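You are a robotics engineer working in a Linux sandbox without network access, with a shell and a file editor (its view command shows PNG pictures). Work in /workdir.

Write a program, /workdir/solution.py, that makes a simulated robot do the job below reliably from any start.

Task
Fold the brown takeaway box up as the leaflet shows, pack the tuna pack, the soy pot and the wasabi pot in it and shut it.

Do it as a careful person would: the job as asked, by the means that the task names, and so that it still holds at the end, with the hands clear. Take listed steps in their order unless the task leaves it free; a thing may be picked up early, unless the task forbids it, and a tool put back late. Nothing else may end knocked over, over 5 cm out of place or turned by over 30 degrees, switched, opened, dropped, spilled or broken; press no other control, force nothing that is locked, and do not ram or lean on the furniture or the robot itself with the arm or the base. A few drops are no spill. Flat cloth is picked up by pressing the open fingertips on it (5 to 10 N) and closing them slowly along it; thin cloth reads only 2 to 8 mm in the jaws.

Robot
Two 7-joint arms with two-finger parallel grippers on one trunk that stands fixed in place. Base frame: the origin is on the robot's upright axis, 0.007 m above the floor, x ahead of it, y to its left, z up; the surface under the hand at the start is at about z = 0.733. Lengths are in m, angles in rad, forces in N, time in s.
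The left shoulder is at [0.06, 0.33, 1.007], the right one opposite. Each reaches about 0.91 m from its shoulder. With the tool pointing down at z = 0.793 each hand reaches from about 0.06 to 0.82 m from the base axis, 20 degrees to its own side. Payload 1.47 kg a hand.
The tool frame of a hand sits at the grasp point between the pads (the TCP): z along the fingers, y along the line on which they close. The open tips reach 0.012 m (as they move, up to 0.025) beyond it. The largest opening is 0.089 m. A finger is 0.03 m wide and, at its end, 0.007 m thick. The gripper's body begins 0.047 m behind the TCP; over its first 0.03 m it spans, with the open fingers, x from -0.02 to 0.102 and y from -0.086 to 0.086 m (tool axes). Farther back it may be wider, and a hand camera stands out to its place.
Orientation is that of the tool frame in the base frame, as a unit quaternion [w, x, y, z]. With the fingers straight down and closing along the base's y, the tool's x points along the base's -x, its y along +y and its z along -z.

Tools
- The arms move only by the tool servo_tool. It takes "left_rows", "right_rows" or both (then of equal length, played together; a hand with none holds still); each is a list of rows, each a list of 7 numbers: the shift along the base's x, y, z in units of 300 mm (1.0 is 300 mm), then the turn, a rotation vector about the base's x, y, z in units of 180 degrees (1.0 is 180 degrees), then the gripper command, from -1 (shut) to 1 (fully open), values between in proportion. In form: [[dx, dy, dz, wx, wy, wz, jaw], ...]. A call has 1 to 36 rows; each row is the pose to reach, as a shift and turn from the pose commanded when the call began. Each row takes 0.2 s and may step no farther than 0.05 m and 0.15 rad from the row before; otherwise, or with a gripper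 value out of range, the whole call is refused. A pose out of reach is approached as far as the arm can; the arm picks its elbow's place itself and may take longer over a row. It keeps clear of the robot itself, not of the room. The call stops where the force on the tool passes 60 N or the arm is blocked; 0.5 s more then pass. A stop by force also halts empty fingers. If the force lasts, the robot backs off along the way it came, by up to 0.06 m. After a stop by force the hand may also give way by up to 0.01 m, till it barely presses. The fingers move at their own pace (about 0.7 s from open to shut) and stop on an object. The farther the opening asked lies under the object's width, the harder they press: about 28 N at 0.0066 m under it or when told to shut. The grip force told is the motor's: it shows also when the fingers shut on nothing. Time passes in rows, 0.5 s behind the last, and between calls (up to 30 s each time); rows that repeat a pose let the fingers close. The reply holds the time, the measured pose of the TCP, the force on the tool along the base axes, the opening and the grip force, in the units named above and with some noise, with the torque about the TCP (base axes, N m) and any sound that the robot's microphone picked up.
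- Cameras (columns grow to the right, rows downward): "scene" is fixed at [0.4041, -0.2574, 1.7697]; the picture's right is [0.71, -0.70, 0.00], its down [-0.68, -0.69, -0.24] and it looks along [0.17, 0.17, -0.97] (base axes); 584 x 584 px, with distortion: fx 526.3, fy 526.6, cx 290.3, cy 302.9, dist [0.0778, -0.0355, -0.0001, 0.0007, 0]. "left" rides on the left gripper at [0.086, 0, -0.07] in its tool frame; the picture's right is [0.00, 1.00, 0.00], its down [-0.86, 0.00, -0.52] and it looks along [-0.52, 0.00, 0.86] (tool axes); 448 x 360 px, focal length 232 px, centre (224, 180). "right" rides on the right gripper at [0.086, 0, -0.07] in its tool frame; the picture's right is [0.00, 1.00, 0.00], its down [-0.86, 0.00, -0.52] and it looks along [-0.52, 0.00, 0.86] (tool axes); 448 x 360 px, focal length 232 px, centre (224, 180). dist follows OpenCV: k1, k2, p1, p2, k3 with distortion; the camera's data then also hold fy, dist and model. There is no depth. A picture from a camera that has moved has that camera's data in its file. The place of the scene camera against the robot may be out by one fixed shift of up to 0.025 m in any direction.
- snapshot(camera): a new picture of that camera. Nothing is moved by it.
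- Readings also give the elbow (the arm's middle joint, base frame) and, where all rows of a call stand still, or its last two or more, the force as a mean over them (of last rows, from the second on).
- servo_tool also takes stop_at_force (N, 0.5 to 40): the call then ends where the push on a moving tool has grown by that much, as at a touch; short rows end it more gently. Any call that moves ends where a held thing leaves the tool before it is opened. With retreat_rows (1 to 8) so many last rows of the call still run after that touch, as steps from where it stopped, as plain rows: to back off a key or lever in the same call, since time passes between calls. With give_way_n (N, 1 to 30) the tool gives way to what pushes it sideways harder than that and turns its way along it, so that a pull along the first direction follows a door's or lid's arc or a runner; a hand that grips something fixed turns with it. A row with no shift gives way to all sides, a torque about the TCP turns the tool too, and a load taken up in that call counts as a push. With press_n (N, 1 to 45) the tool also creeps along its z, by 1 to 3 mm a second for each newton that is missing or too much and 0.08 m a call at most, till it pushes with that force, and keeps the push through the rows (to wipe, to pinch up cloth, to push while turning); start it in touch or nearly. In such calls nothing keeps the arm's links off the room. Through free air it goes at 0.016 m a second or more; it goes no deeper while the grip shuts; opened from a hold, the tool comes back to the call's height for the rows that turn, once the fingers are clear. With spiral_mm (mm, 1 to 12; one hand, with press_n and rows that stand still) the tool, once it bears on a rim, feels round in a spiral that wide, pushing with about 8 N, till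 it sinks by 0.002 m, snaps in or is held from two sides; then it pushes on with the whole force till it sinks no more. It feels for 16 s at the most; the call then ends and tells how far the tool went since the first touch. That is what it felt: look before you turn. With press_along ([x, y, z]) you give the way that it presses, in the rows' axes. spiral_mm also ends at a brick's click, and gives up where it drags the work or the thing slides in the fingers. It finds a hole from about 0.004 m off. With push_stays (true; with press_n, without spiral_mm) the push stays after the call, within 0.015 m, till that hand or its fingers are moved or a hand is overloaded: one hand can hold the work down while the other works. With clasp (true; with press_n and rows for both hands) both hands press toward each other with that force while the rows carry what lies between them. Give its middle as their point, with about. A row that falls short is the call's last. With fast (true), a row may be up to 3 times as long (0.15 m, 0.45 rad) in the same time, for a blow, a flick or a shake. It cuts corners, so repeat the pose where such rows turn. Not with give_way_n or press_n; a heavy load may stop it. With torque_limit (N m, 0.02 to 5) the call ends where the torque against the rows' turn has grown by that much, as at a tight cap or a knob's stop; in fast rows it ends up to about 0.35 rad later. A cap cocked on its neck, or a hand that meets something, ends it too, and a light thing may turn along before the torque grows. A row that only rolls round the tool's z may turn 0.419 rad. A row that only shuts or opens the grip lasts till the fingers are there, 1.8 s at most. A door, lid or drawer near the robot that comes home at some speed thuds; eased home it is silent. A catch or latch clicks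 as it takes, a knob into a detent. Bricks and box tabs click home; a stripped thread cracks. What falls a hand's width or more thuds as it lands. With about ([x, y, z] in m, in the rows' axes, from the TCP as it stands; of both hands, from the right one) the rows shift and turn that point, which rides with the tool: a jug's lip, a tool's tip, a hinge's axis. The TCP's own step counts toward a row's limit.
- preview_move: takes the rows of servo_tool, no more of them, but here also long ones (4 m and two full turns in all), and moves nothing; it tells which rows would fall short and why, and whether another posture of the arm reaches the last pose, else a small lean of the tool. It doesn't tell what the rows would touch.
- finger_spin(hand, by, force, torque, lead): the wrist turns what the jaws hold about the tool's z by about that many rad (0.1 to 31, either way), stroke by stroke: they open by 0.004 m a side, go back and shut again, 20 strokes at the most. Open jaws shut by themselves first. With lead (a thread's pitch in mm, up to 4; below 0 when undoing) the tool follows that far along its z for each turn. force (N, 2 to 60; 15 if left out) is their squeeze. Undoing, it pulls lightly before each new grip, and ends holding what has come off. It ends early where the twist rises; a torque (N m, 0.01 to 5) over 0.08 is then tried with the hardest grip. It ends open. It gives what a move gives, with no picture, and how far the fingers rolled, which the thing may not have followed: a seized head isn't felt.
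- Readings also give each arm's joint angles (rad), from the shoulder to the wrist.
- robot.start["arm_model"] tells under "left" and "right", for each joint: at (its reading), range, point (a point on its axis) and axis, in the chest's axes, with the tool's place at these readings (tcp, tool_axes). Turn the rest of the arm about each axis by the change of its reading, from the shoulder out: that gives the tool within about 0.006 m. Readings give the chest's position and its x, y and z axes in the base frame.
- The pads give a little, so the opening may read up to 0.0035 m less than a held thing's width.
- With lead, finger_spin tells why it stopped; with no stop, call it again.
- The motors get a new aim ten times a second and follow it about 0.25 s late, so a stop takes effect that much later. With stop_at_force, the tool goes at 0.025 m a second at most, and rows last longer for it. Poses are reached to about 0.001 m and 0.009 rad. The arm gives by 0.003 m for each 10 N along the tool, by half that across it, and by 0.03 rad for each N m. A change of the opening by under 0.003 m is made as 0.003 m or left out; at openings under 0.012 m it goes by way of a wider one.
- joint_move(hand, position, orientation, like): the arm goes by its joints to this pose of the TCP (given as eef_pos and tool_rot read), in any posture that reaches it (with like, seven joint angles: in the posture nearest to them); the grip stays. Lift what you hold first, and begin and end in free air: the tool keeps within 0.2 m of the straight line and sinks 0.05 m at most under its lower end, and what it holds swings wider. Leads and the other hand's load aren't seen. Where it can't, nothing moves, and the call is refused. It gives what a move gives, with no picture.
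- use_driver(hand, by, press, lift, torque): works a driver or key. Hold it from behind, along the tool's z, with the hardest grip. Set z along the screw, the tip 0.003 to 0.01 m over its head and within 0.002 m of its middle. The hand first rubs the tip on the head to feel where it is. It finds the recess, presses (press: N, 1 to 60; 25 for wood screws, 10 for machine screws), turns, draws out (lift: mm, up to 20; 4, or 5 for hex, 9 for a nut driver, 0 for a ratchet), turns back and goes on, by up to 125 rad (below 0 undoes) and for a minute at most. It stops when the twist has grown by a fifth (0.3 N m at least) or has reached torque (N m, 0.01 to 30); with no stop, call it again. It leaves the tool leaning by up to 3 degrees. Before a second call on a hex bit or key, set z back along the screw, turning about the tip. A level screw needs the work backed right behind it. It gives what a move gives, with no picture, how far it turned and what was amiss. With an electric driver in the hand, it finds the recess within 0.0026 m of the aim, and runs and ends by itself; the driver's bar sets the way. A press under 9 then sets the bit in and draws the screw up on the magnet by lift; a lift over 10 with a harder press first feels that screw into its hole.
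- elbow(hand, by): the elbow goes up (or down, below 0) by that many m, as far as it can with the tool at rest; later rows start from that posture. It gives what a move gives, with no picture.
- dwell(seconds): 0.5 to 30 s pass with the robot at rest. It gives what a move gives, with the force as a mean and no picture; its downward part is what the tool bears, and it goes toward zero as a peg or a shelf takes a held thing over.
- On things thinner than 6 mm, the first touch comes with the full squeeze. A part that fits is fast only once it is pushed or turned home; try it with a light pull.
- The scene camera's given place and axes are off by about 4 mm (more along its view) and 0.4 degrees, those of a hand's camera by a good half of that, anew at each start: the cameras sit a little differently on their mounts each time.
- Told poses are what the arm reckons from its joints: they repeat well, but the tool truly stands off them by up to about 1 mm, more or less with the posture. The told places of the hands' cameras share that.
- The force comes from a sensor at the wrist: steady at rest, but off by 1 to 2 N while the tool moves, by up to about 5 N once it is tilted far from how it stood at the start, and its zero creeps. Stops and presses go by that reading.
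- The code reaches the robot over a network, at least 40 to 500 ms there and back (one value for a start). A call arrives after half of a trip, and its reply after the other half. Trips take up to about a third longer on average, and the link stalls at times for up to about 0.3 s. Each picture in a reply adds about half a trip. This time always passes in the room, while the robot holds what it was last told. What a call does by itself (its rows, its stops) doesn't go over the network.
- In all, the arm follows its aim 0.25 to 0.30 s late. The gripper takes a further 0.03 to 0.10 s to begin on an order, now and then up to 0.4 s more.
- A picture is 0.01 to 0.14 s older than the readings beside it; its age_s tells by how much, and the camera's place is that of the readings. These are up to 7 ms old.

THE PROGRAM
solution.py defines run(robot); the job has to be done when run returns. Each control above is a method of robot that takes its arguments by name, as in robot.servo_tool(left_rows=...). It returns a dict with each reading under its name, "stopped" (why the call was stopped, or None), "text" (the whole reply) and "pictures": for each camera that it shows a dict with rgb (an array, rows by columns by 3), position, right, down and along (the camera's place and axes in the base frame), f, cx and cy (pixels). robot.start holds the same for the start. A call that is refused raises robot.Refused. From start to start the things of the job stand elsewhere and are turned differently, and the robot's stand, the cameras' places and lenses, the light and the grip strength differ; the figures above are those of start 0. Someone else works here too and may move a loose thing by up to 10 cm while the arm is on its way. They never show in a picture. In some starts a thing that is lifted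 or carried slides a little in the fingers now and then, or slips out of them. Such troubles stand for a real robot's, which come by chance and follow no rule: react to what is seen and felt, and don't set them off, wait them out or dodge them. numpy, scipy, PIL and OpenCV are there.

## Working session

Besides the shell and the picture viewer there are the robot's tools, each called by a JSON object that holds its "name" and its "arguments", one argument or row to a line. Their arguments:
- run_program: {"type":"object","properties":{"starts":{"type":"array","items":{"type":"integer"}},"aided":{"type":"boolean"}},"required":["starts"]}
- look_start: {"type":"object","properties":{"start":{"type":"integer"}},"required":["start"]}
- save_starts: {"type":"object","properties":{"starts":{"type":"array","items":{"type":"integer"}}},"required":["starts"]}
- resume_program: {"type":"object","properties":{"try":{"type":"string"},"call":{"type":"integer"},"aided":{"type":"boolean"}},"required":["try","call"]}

Start 0 reads:
t: 0.0
left_eef_pos: [0.4294, 0.1726, 1.0373]
left_tool_rot: [0.0, 0.0, 1.0, 0.0]
left_ft_force: [0.0, 0.0, -0.1]
left_ft_torque: [0.0, 0.0, 0.0]
left_opening: 0.0887
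left_finger_force: 0.1
left_joint angles: [1.281, -0.374, -0.747, 2.101, -0.26, 1.328, -2.51]
left_elbow: [0.0741, 0.4081, 1.294]
right_eef_pos: [0.4131, -0.2089, 1.0718]
right_tool_rot: [0.001, 0.001, 1.0, 0.0]
right_ft_force: [-0.1, 0.1, -0.1]
right_ft_torque: [-0.01, -0.01, 0.0]
right_opening: 0.0887
right_finger_force: 0.0
right_joint angles: [1.573, -0.691, -0.881, 2.065, -0.515, 1.562, -2.314]
right_elbow: [0.101, -0.4909, 1.2538]
chest position: [-0.0, -0.0001, 1.0071]
chest axes: [[1.0, -0.0003, 0.0], [0.0003, 1.0, 0.0], [0.0, 0.0, 1.0]]
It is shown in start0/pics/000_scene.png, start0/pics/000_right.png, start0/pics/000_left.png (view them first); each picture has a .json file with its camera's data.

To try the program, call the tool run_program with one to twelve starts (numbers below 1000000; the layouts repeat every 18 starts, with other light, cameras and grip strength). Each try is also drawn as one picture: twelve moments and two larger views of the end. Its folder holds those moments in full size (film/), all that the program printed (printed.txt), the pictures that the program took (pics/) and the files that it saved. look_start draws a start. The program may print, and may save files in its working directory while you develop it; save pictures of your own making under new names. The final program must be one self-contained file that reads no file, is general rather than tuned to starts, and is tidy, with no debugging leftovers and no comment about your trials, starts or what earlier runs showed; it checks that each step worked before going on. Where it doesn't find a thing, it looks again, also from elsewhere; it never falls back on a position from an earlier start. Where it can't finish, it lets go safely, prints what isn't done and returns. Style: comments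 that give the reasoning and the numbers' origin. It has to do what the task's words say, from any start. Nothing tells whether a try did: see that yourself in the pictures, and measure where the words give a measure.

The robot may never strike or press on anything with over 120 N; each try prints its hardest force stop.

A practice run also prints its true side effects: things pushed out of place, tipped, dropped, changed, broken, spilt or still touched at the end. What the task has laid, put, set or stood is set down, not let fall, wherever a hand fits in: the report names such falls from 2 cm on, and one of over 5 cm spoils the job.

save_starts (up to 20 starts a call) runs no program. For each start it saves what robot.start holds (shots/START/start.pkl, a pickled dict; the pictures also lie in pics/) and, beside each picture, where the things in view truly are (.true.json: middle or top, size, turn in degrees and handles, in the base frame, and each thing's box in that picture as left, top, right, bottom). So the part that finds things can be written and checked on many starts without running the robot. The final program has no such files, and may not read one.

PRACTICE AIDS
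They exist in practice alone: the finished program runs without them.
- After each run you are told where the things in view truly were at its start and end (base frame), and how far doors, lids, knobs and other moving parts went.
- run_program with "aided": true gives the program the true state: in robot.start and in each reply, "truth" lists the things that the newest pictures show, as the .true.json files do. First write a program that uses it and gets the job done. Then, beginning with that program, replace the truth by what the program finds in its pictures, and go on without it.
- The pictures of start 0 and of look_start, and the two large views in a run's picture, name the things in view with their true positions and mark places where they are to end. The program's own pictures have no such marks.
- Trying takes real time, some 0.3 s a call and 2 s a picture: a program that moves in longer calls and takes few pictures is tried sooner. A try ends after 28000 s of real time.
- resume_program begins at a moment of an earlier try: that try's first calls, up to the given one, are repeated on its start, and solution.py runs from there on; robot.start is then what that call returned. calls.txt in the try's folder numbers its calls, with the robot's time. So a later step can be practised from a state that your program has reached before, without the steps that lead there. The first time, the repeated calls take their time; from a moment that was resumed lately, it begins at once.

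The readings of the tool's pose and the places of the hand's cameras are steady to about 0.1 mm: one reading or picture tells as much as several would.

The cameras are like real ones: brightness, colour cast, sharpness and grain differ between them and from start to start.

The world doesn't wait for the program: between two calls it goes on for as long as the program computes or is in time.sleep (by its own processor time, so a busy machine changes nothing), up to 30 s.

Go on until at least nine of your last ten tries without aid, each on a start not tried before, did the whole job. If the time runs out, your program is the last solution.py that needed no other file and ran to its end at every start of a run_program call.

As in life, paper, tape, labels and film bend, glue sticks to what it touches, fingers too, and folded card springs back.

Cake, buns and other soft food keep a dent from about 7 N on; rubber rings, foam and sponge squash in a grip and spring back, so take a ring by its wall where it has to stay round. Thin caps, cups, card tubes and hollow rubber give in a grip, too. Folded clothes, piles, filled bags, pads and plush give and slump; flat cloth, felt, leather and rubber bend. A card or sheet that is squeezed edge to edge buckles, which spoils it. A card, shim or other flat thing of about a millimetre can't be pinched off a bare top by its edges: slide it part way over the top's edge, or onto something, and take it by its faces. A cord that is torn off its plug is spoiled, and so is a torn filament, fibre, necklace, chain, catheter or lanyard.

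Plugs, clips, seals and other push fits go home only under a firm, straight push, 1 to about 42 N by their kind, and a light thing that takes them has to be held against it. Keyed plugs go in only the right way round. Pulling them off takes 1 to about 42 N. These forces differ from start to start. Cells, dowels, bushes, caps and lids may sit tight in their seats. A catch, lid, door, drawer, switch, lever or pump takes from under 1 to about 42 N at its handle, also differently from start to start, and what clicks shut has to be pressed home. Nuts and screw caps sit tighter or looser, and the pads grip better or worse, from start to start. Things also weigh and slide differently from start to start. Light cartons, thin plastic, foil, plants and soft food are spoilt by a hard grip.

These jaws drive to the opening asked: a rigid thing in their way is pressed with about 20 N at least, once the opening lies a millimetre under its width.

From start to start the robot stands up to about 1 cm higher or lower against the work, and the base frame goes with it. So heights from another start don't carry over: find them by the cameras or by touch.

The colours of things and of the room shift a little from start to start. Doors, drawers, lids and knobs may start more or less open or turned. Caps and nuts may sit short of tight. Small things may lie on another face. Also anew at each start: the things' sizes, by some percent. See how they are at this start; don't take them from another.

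```bash
cd /workdir; ls -laR . | head -50; cat start0/pics/*.json; nproc; free -g
```

```text
.:
total 16
drwxr-xr-x  4 agent agent 4096 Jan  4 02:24 .
drwxr-xr-x 22 root  root  4096 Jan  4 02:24 ..
drwxr-xr-x  2 agent agent 4096 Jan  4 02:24 pics
drwxr-xr-x  3 agent agent 4096 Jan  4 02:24 start0

./pics:
total 8
drwxr-xr-x 2 agent agent 4096 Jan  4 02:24 .
drwxr-xr-x 4 agent agent 4096 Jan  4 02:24 ..

./start0:
total 12
drwxr-xr-x 3 agent agent 4096 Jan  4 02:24 .
drwxr-xr-x 4 agent agent 4096 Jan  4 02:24 ..
drwxr-xr-x 2 agent agent 4096 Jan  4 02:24 pics

./start0/pics:
total 1028
drwxr-xr-x 2 agent agent   4096 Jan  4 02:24 .
drwxr-xr-x 3 agent agent   4096 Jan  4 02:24 ..
-rw-r--r-- 1 agent agent    194 Jan  1  1970 000_left.json
-rw-r--r-- 1 agent agent 245496 Jan  1  1970 000_left.png
-rw-r--r-- 1 agent agent    194 Jan  1  1970 000_right.json
-rw-r--r-- 1 agent agent 234430 Jan  1  1970 000_right.png
-rw-r--r-- 1 agent agent    275 Jan  1  1970 000_scene.json
-rw-r--r-- 1 agent agent 545342 Jan  1  1970 000_scene.png
{"position": [0.3443, 0.1724, 1.1072], "right": [0.0003, 1.0, 0.0015], "down": [0.8556, -0.001, 0.5176], "along": [0.5176, 0.0011, -0.8556], "f": 231.6, "cx": 224.0, "cy": 180.0, "age_s": 0.023}{"position": [0.3278, -0.2095, 1.1407], "right": [0.0011, 1.0, 0.0002], "down": [0.8548, -0.0011, 0.519], "along": [0.519, -0.0004, -0.8548], "f": 231.6, "cx": 224.0, "cy": 180.0, "age_s": 0.03}{"position": [0.4041, -0.2574, 1.7697], "right": [0.712, -0.7021, 0.0], "down": [-0.682, -0.6916, -0.238], "along": [0.1671, 0.1694, -0.9713], "f": 526.3, "cx": 290.3, "cy": 302.9, "fy": 526.6, "dist": [0.0778, -0.0355, -0.0001, 0.0007, 0], "model": "radial", "age_s": 0.092}2
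               total        used        free      shared  buff/cache   available
Mem:               3           0           3           0           0           3
Swap:              0           0           0
```

View /workdir/start0/pics/000_scene.png

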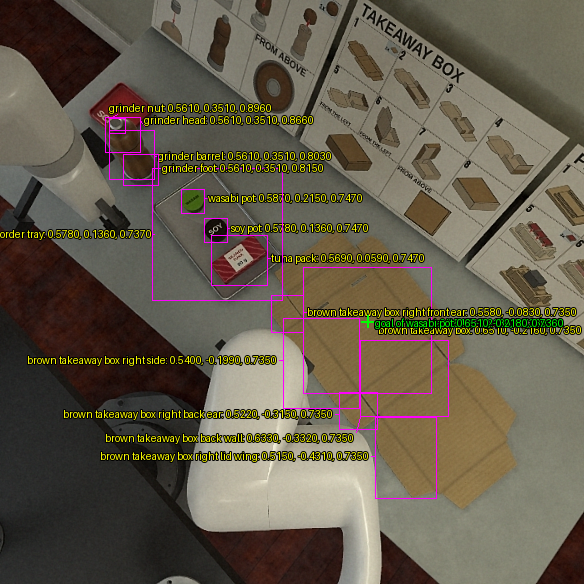

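View /workdir/start0/pics/000_right.png

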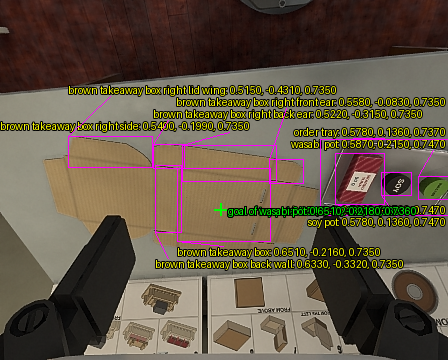

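View /workdir/start0/pics/000_left.png

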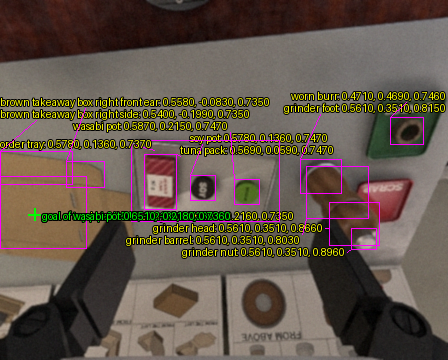

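{"name": "save_starts", "arguments": {
  "starts": [0,1,2,3,4,5,6,7,8,9,10,11,12,13,14,15,16,17]
}}

```text
shots/0: start.pkl, pics/000_scene.true.json, pics/000_right.true.json, pics/000_left.true.json
shots/1: start.pkl, pics/000_scene.true.json, pics/000_right.true.json, pics/000_left.true.json
shots/2: start.pkl, pics/000_scene.true.json, pics/000_right.true.json, pics/000_left.true.json
shots/3: start.pkl, pics/000_scene.true.json, pics/000_right.true.json, pics/000_left.true.json
shots/4: start.pkl, pics/000_scene.true.json, pics/000_right.true.json, pics/000_left.true.json
shots/5: start.pkl, pics/000_scene.true.json, pics/000_right.true.json, pics/000_left.true.json
shots/6: start.pkl, pics/000_scene.true.json, pics/000_right.true.json, pics/000_left.true.json
shots/7: start.pkl, pics/000_scene.true.json, pics/000_right.true.json, pics/000_left.true.json
shots/8: start.pkl, pics/000_scene.true.json, pics/000_right.true.json, pics/000_left.true.json
shots/9: start.pkl, pics/000_scene.true.json, pics/000_right.true.json, pics/000_left.true.json
shots/10: start.pkl, pics/000_scene.true.json, pics/000_right.true.json, pics/000_left.true.json
shots/11: start.pkl, pics/000_scene.true.json, pics/000_right.true.json, pics/000_left.true.json
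shots/12: start.pkl, pics/000_scene.true.json, pics/000_right.true.json, pics/000_left.true.json
shots/13: start.pkl, pics/000_scene.true.json, pics/000_right.true.json, pics/000_left.true.json
shots/14: start.pkl, pics/000_scene.true.json, pics/000_right.true.json, pics/000_left.true.json
shots/15: start.pkl, pics/000_scene.true.json, pics/000_right.true.json, pics/000_left.true.json
shots/16: start.pkl, pics/000_scene.true.json, pics/000_right.true.json, pics/000_left.true.json
shots/17: start.pkl, pics/000_scene.true.json, pics/000_right.true.json, pics/000_left.true.json
```

```bash
cd /workdir; ls -R shots/0; cat shots/0/pics/000_scene.true.json; echo; cat shots/0/pics/000_right.true.json; python3 -c "
import pickle
d=pickle.load(open('shots/0/start.pkl','rb'))
for k,v in d.items():
    if k=='pictures':
        for c,p in v.items(): print(c,{a:(b if a!='rgb' else b.shape) for a,b in p.items()})
    else: print(k,v)
"; python3 -V; pip list 2>/dev/null
```

```text
shots/0:
pics
start.pkl

shots/0/pics:
000_left.json
000_left.png
000_left.true.json
000_right.json
000_right.png
000_right.true.json
000_scene.json
000_scene.png
000_scene.true.json
{"time_s": 0.0, "things": [{"name": "brown takeaway box", "centre": [0.651, -0.216, 0.735], "size": [0.173, 0.183, 0.003], "yaw": 171.0, "tilt": 0, "foot_top_z": [0.733, 0.736], "box": [303, 267, 431, 393]}, {"name": "tuna pack", "centre": [0.569, 0.059, 0.747], "size": [0.106, 0.051, 0.02], "yaw": -7.0, "tilt": 0, "foot_top_z": [0.737, 0.757], "box": [211, 235, 267, 285]}, {"name": "brown takeaway box inside", "top": [0.651, -0.218, 0.736], "size": [0.146, 0.146], "yaw": 171.0}, {"name": "soy pot", "centre": [0.578, 0.136, 0.747], "size": [0.046, 0.046, 0.02], "yaw": -7.0, "tilt": 0, "foot_top_z": [0.737, 0.757], "box": [204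, 218, 227, 242]}, {"name": "wasabi pot", "centre": [0.587, 0.215, 0.747], "size": [0.046, 0.046, 0.02], "yaw": -7.0, "tilt": 0, "foot_top_z": [0.737, 0.757], "box": [181, 189, 204, 213]}, {"name": "grinder nut", "centre": [0.561, 0.351, 0.896], "size": [0.024, 0.024, 0.016], "yaw": -85.0, "tilt": 0, "foot_top_z": [0.888, 0.904], "box": [109, 118, 125, 133]}, {"name": "grinder head", "centre": [0.561, 0.351, 0.866], "size": [0.059, 0.059, 0.043], "yaw": -85.0, "tilt": 0, "foot_top_z": [0.844, 0.888], "box": [105, 117, 140, 152]}, {"name": "grinder barrel", "centre": [0.561, 0.351, 0.803], "size": [0.061, 0.061, 0.097], "yaw": -85.0, "tilt": 0, "foot_top_z": [0.754, 0.852], "box": [109, 130, 154, 179]}, {"name": "order tray", "centre": [0.578, 0.136, 0.737], "size": [0.151, 0.257, 0.008], "yaw": -7.0, "tilt": 0, "foot_top_z": [0.733, 0.742], "box": [152, 168, 282, 300]}, {"name": "brown takeaway box right side", "centre": [0.54, -0.199, 0.735], "moves": "turns", "axis": [0.15, 0.99, 0.0], "pivot": [0.566, -0.203, 0.735], "now": 0.0, "shut_open": [90.0, 0.0], "box": [283, 318, 359, 408]}, {"name": "grinder foot", "centre": [0.561, 0.351, 0.815], "size": [0.068, 0.068, 0.164], "yaw": -85.0, "tilt": 0, "foot_top_z": [0.733, 0.897], "box": [123, 154, 158, 185]}, {"name": "brown takeaway box right back ear", "centre": [0.522, -0.315, 0.735], "handles": [[0.523, -0.337, 0.735]], "moves": "turns", "axis": [-0.99, 0.15, 0.0], "pivot": [0.526, -0.286, 0.735], "now": 0.1, "shut_open": [90.0, 0.0], "box": [339, 392, 377, 429]}, {"name": "brown takeaway box right front ear", "centre": [0.558, -0.083, 0.735], "handles": [[0.566, -0.061, 0.735]], "moves": "turns", "axis": [0.99, -0.15, 0.0], "pivot": [0.553, -0.112, 0.735], "now": -0.0, "shut_open": [90.0, 0.0], "box": [271, 295, 303,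 332]}, {"name": "brown takeaway box right lid wing", "centre": [0.515, -0.431, 0.735], "handles": [[0.498, -0.44, 0.735]], "moves": "turns", "axis": [0.15, 0.99, 0.0], "pivot": [0.535, -0.431, 0.735], "now": 0.0, "shut_open": [90.0, 0.0], "box": [375, 417, 436, 498]}, {"name": "worn burr", "centre": [0.471, 0.469, 0.746], "size": [0.04, 0.04, 0.019], "yaw": -85.0, "tilt": 0, "foot_top_z": [0.737, 0.756]}, {"name": "brown takeaway box back wall", "centre": [0.633, -0.332, 0.735], "moves": "turns", "axis": [-0.99, 0.15, 0.0], "pivot": [0.637, -0.307, 0.735], "now": 0.0, "shut_open": [90.0, 0.0], "box": [360, 340, 448, 416]}]}
{"time_s": 0.0, "things": [{"name": "brown takeaway box", "centre": [0.651, -0.216, 0.735], "size": [0.173, 0.183, 0.003], "yaw": 171.0, "tilt": 0, "foot_top_z": [0.733, 0.736], "box": [177, 168, 270, 241]}, {"name": "tuna pack", "centre": [0.569, 0.059, 0.747], "size": [0.106, 0.051, 0.02], "yaw": -7.0, "tilt": 0, "foot_top_z": [0.737, 0.757], "box": [335, 153, 384, 204]}, {"name": "brown takeaway box inside", "top": [0.651, -0.218, 0.736], "size": [0.146, 0.146], "yaw": 171.0}, {"name": "soy pot", "centre": [0.578, 0.136, 0.747], "size": [0.046, 0.046, 0.02], "yaw": -7.0, "tilt": 0, "foot_top_z": [0.737, 0.757], "box": [381, 172, 411, 195]}, {"name": "wasabi pot", "centre": [0.587, 0.215, 0.747], "size": [0.046, 0.046, 0.02], "yaw": -7.0, "tilt": 0, "foot_top_z": [0.737, 0.757], "box": [418, 176, 448, 199]}, {"name": "grinder nut", "centre": [0.561, 0.351, 0.896], "size": [0.024, 0.024, 0.016], "yaw": -85.0, "tilt": 0, "foot_top_z": [0.888, 0.904]}, {"name": "grinder head", "centre": [0.561, 0.351, 0.866], "size": [0.059, 0.059, 0.043], "yaw": -85.0, "tilt": 0, "foot_top_z": [0.844, 0.888]}, {"name": "grinder barrel", "centre": [0.561, 0.351, 0.803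], "size": [0.061, 0.061, 0.097], "yaw": -85.0, "tilt": 0, "foot_top_z": [0.754, 0.852]}, {"name": "order tray", "centre": [0.578, 0.136, 0.737], "size": [0.151, 0.257, 0.008], "yaw": -7.0, "tilt": 0, "foot_top_z": [0.733, 0.742], "box": [320, 139, 448, 215]}, {"name": "brown takeaway box right side", "centre": [0.54, -0.199, 0.735], "moves": "turns", "axis": [0.15, 0.99, 0.0], "pivot": [0.566, -0.203, 0.735], "now": 0.0, "shut_open": [90.0, 0.0], "box": [182, 145, 276, 181]}, {"name": "grinder foot", "centre": [0.561, 0.351, 0.815], "size": [0.068, 0.068, 0.164], "yaw": -85.0, "tilt": 0, "foot_top_z": [0.733, 0.897]}, {"name": "brown takeaway box right back ear", "centre": [0.522, -0.315, 0.735], "handles": [[0.523, -0.337, 0.735]], "moves": "turns", "axis": [-0.99, 0.15, 0.0], "pivot": [0.526, -0.286, 0.735], "now": 0.1, "shut_open": [90.0, 0.0], "box": [153, 144, 184, 168]}, {"name": "brown takeaway box right front ear", "centre": [0.558, -0.083, 0.735], "handles": [[0.566, -0.061, 0.735]], "moves": "turns", "axis": [0.99, -0.15, 0.0], "pivot": [0.553, -0.112, 0.735], "now": -0.0, "shut_open": [90.0, 0.0], "box": [269, 159, 303, 183]}, {"name": "brown takeaway box right lid wing", "centre": [0.515, -0.431, 0.735], "handles": [[0.498, -0.44, 0.735]], "moves": "turns", "axis": [0.15, 0.99, 0.0], "pivot": [0.535, -0.431, 0.735], "now": 0.0, "shut_open": [90.0, 0.0], "box": [68, 136, 152, 167]}, {"name": "worn burr", "centre": [0.471, 0.469, 0.746], "size": [0.04, 0.04, 0.019], "yaw": -85.0, "tilt": 0, "foot_top_z": [0.737, 0.756]}, {"name": "brown takeaway box back wall", "centre": [0.633, -0.332, 0.735], "moves": "turns", "axis": [-0.99, 0.15, 0.0], "pivot": [0.637, -0.307, 0.735], "now": 0.0, "shut_open": [90.0, 0.0], "box": [155, 165, 181, 232]}]}stopped None
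text t: 0.0
left_eef_pos: [0.4294, 0.1726, 1.0373]
left_tool_rot: [0.0, 0.0, 1.0, 0.0]
left_ft_force: [0.0, 0.0, -0.1]
left_ft_torque: [0.0, 0.0, 0.0]
left_opening: 0.0887
left_finger_force: 0.1
left_joint angles: [1.281, -0.374, -0.747, 2.101, -0.26, 1.328, -2.51]
left_elbow: [0.0741, 0.4081, 1.294]
right_eef_pos: [0.4131, -0.2089, 1.0718]
right_tool_rot: [0.001, 0.001, 1.0, 0.0]
right_ft_force: [-0.1, 0.1, -0.1]
right_ft_torque: [-0.01, -0.01, 0.0]
right_opening: 0.0887
right_finger_force: 0.0
right_joint angles: [1.573, -0.691, -0.881, 2.065, -0.515, 1.562, -2.314]
right_elbow: [0.101, -0.4909, 1.2538]
chest position: [-0.0, -0.0001, 1.0071]
chest axes: [[1.0, -0.0003, 0.0], [0.0003, 1.0, 0.0], [0.0, 0.0, 1.0]]
t 0.0
left_eef_pos [0.4294, 0.1726, 1.0373]
left_tool_rot [0.0, 0.0, 1.0, 0.0]
left_ft_force [0.0, 0.0, -0.1]
left_ft_torque [0.0, 0.0, 0.0]
left_opening 0.0887
left_finger_force 0.1
left_joint angles [1.281, -0.374, -0.747, 2.101, -0.26, 1.328, -2.51]
left_elbow [0.0741, 0.4081, 1.294]
right_eef_pos [0.4131, -0.2089, 1.0718]
right_tool_rot [0.001, 0.001, 1.0, 0.0]
right_ft_force [-0.1, 0.1, -0.1]
right_ft_torque [-0.01, -0.01, 0.0]
right_opening 0.0887
right_finger_force 0.0
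right_joint angles [1.573, -0.691, -0.881, 2.065, -0.515, 1.562, -2.314]
right_elbow [0.101, -0.4909, 1.2538]
chest position [-0.0, -0.0001, 1.0071]
chest axes [[1.0, -0.0003, 0.0], [0.0003, 1.0, 0.0], [0.0, 0.0, 1.0]]
scene {'position': array([ 0.4041, -0.2574,  1.7697]), 'right': array([ 0.712 , -0.7021,  0.    ]), 'down': array([-0.682 , -0.6916, -0.238 ]), 'along': array([ 0.1671,  0.1694, -0.9713]), 'f': 526.3, 'cx': 290.3, 'cy': 302.9, 'fy': 526.6, 'dist': array([ 0.0778, -0.0355, -0.0001,  0.0007,  0.    ]), 'model': 'radial', 'age_s': 0.092, 'rgb': (584, 584, 3)}
right {'position': array([ 0.3278, -0.2095,  1.1407]), 'right': array([1.1e-03, 1.0e+00, 2.0e-04]), 'down': array([ 0.8548, -0.0011,  0.519 ]), 'along': array([ 5.190e-01, -4.000e-04, -8.548e-01]), 'f': 231.6, 'cx': 224.0, 'cy': 180.0, 'age_s': 0.03, 'rgb': (360, 448, 3)}
left {'position': array([0.3443, 0.1724, 1.1072]), 'right': array([3.0e-04, 1.0e+00, 1.5e-03]), 'down': array([ 0.8556, -0.001 ,  0.5176]), 'along': array([ 0.5176,  0.0011, -0.8556]), 'f': 231.6, 'cx': 224.0, 'cy': 180.0, 'age_s': 0.023, 'rgb': (360, 448, 3)}
arm_model {'left': {'at': [1.2802, -0.37437, -0.747, 2.10225, -0.25918, 1.32872, -2.50909], 'range': [[-3.05433, 3.05433], [-2.02458, 2.05949], [-3.05433, 3.05433], [-0.05236, 3.15905], [-3.05433, 3.05433], [-1.65806, 3.10669], [-3.05433, 3.05433]], 'point': [[0.06, 0.33, 0.0], [0.06, 0.33, 0.0], [0.0293, 0.4326, 0.2727], [0.0737, 0.4085, 0.2868], [0.3682, 0.2173, 0.2772], [0.3682, 0.2173, 0.2772], [0.4294, 0.1725, 0.1801]], 'axis': [[0.0, 0.0, -1.0], [0.9581, 0.2865, 0.0], [0.1048, -0.3503, -0.9307], [0.5218, 0.8161, -0.2484], [-0.7829, 0.5738, 0.2404], [0.5912, 0.8065, 0.0004], [0.0003, -0.0008, 1.0]], 'slides': [False, False, False, False, False, False, False], 'tcp': [0.4294,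 0.1726, 0.0303], 'tool_axes': [[-1.0, 0.0001, 0.0003], [0.0001, 1.0, 0.0008], [-0.0003, 0.0008, -1.0]]}, 'right': {'at': [1.57237, -0.69115, -0.88122, 2.06525, -0.51505, 1.56155, -2.31483], 'range': [[-3.05433, 3.05433], [-2.02458, 2.05949], [-3.05433, 3.05433], [-0.05236, 3.15905], [-3.05433, 3.05433], [-1.65806, 3.10669], [-3.05433, 3.05433]], 'point': [[0.06, -0.33, 0.0], [0.06, -0.33, 0.0], [0.0603, -0.5168, 0.2258], [0.1008, -0.491, 0.247], [0.3614, -0.2646, 0.3115], [0.3614, -0.2646, 0.3115], [0.413, -0.2088, 0.2146]], 'axis': [[0.0, 0.0, 1.0], [-1.0, -0.0016, 0.0], [0.001, -0.6374, 0.7705], [-0.6372, 0.5934, 0.4918], [0.6779, 0.7351, -0.0087], [-0.7351, 0.6779, -0.0009], [0.001, -0.0003, -1.0]], 'slides': [False, False, False, False, False, False, False], 'tcp': [0.4131, -0.2088, 0.0648], 'tool_axes': [[-1.0, 0.0009, -0.001], [0.0009, 1.0, -0.0003], [0.001, -0.0003, -1.0]]}}
Python 3.13.15
```

```bash
cd /workdir; mkdir -p v; python3 -c "
import pickle, numpy as np
from PIL import Image
ims=[pickle.load(open(f'shots/{i}/start.pkl','rb'))['pictures']['scene']['rgb'] for i in range(18)]
print([i.shape for i in ims])
for k in range(3):
    W=Image.new('RGB',(584*3,584*2))
    for j in range(6):
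        W.paste(Image.fromarray(ims[k*6+j]).resize((584,584)),((j%3)*584,(j//3)*584))
    W.save(f'v/scenes{k}.png')
Image.fromarray(ims[0]).crop((290,0,584,260)).resize((294*5,260*5),Image.LANCZOS).save('v/leaf.png')
"
```

```text
[(584, 584, 3), (584, 584, 3), (584, 584, 3), (584, 584, 3), (584, 584, 3), (584, 584, 3), (584, 584, 3), (584, 584, 3), (584, 584, 3), (584, 584, 3), (584, 584, 3), (584, 584, 3), (584, 584, 3), (584, 584, 3), (584, 584, 3), (584, 584, 3), (584, 584, 3), (584, 584, 3)]
```

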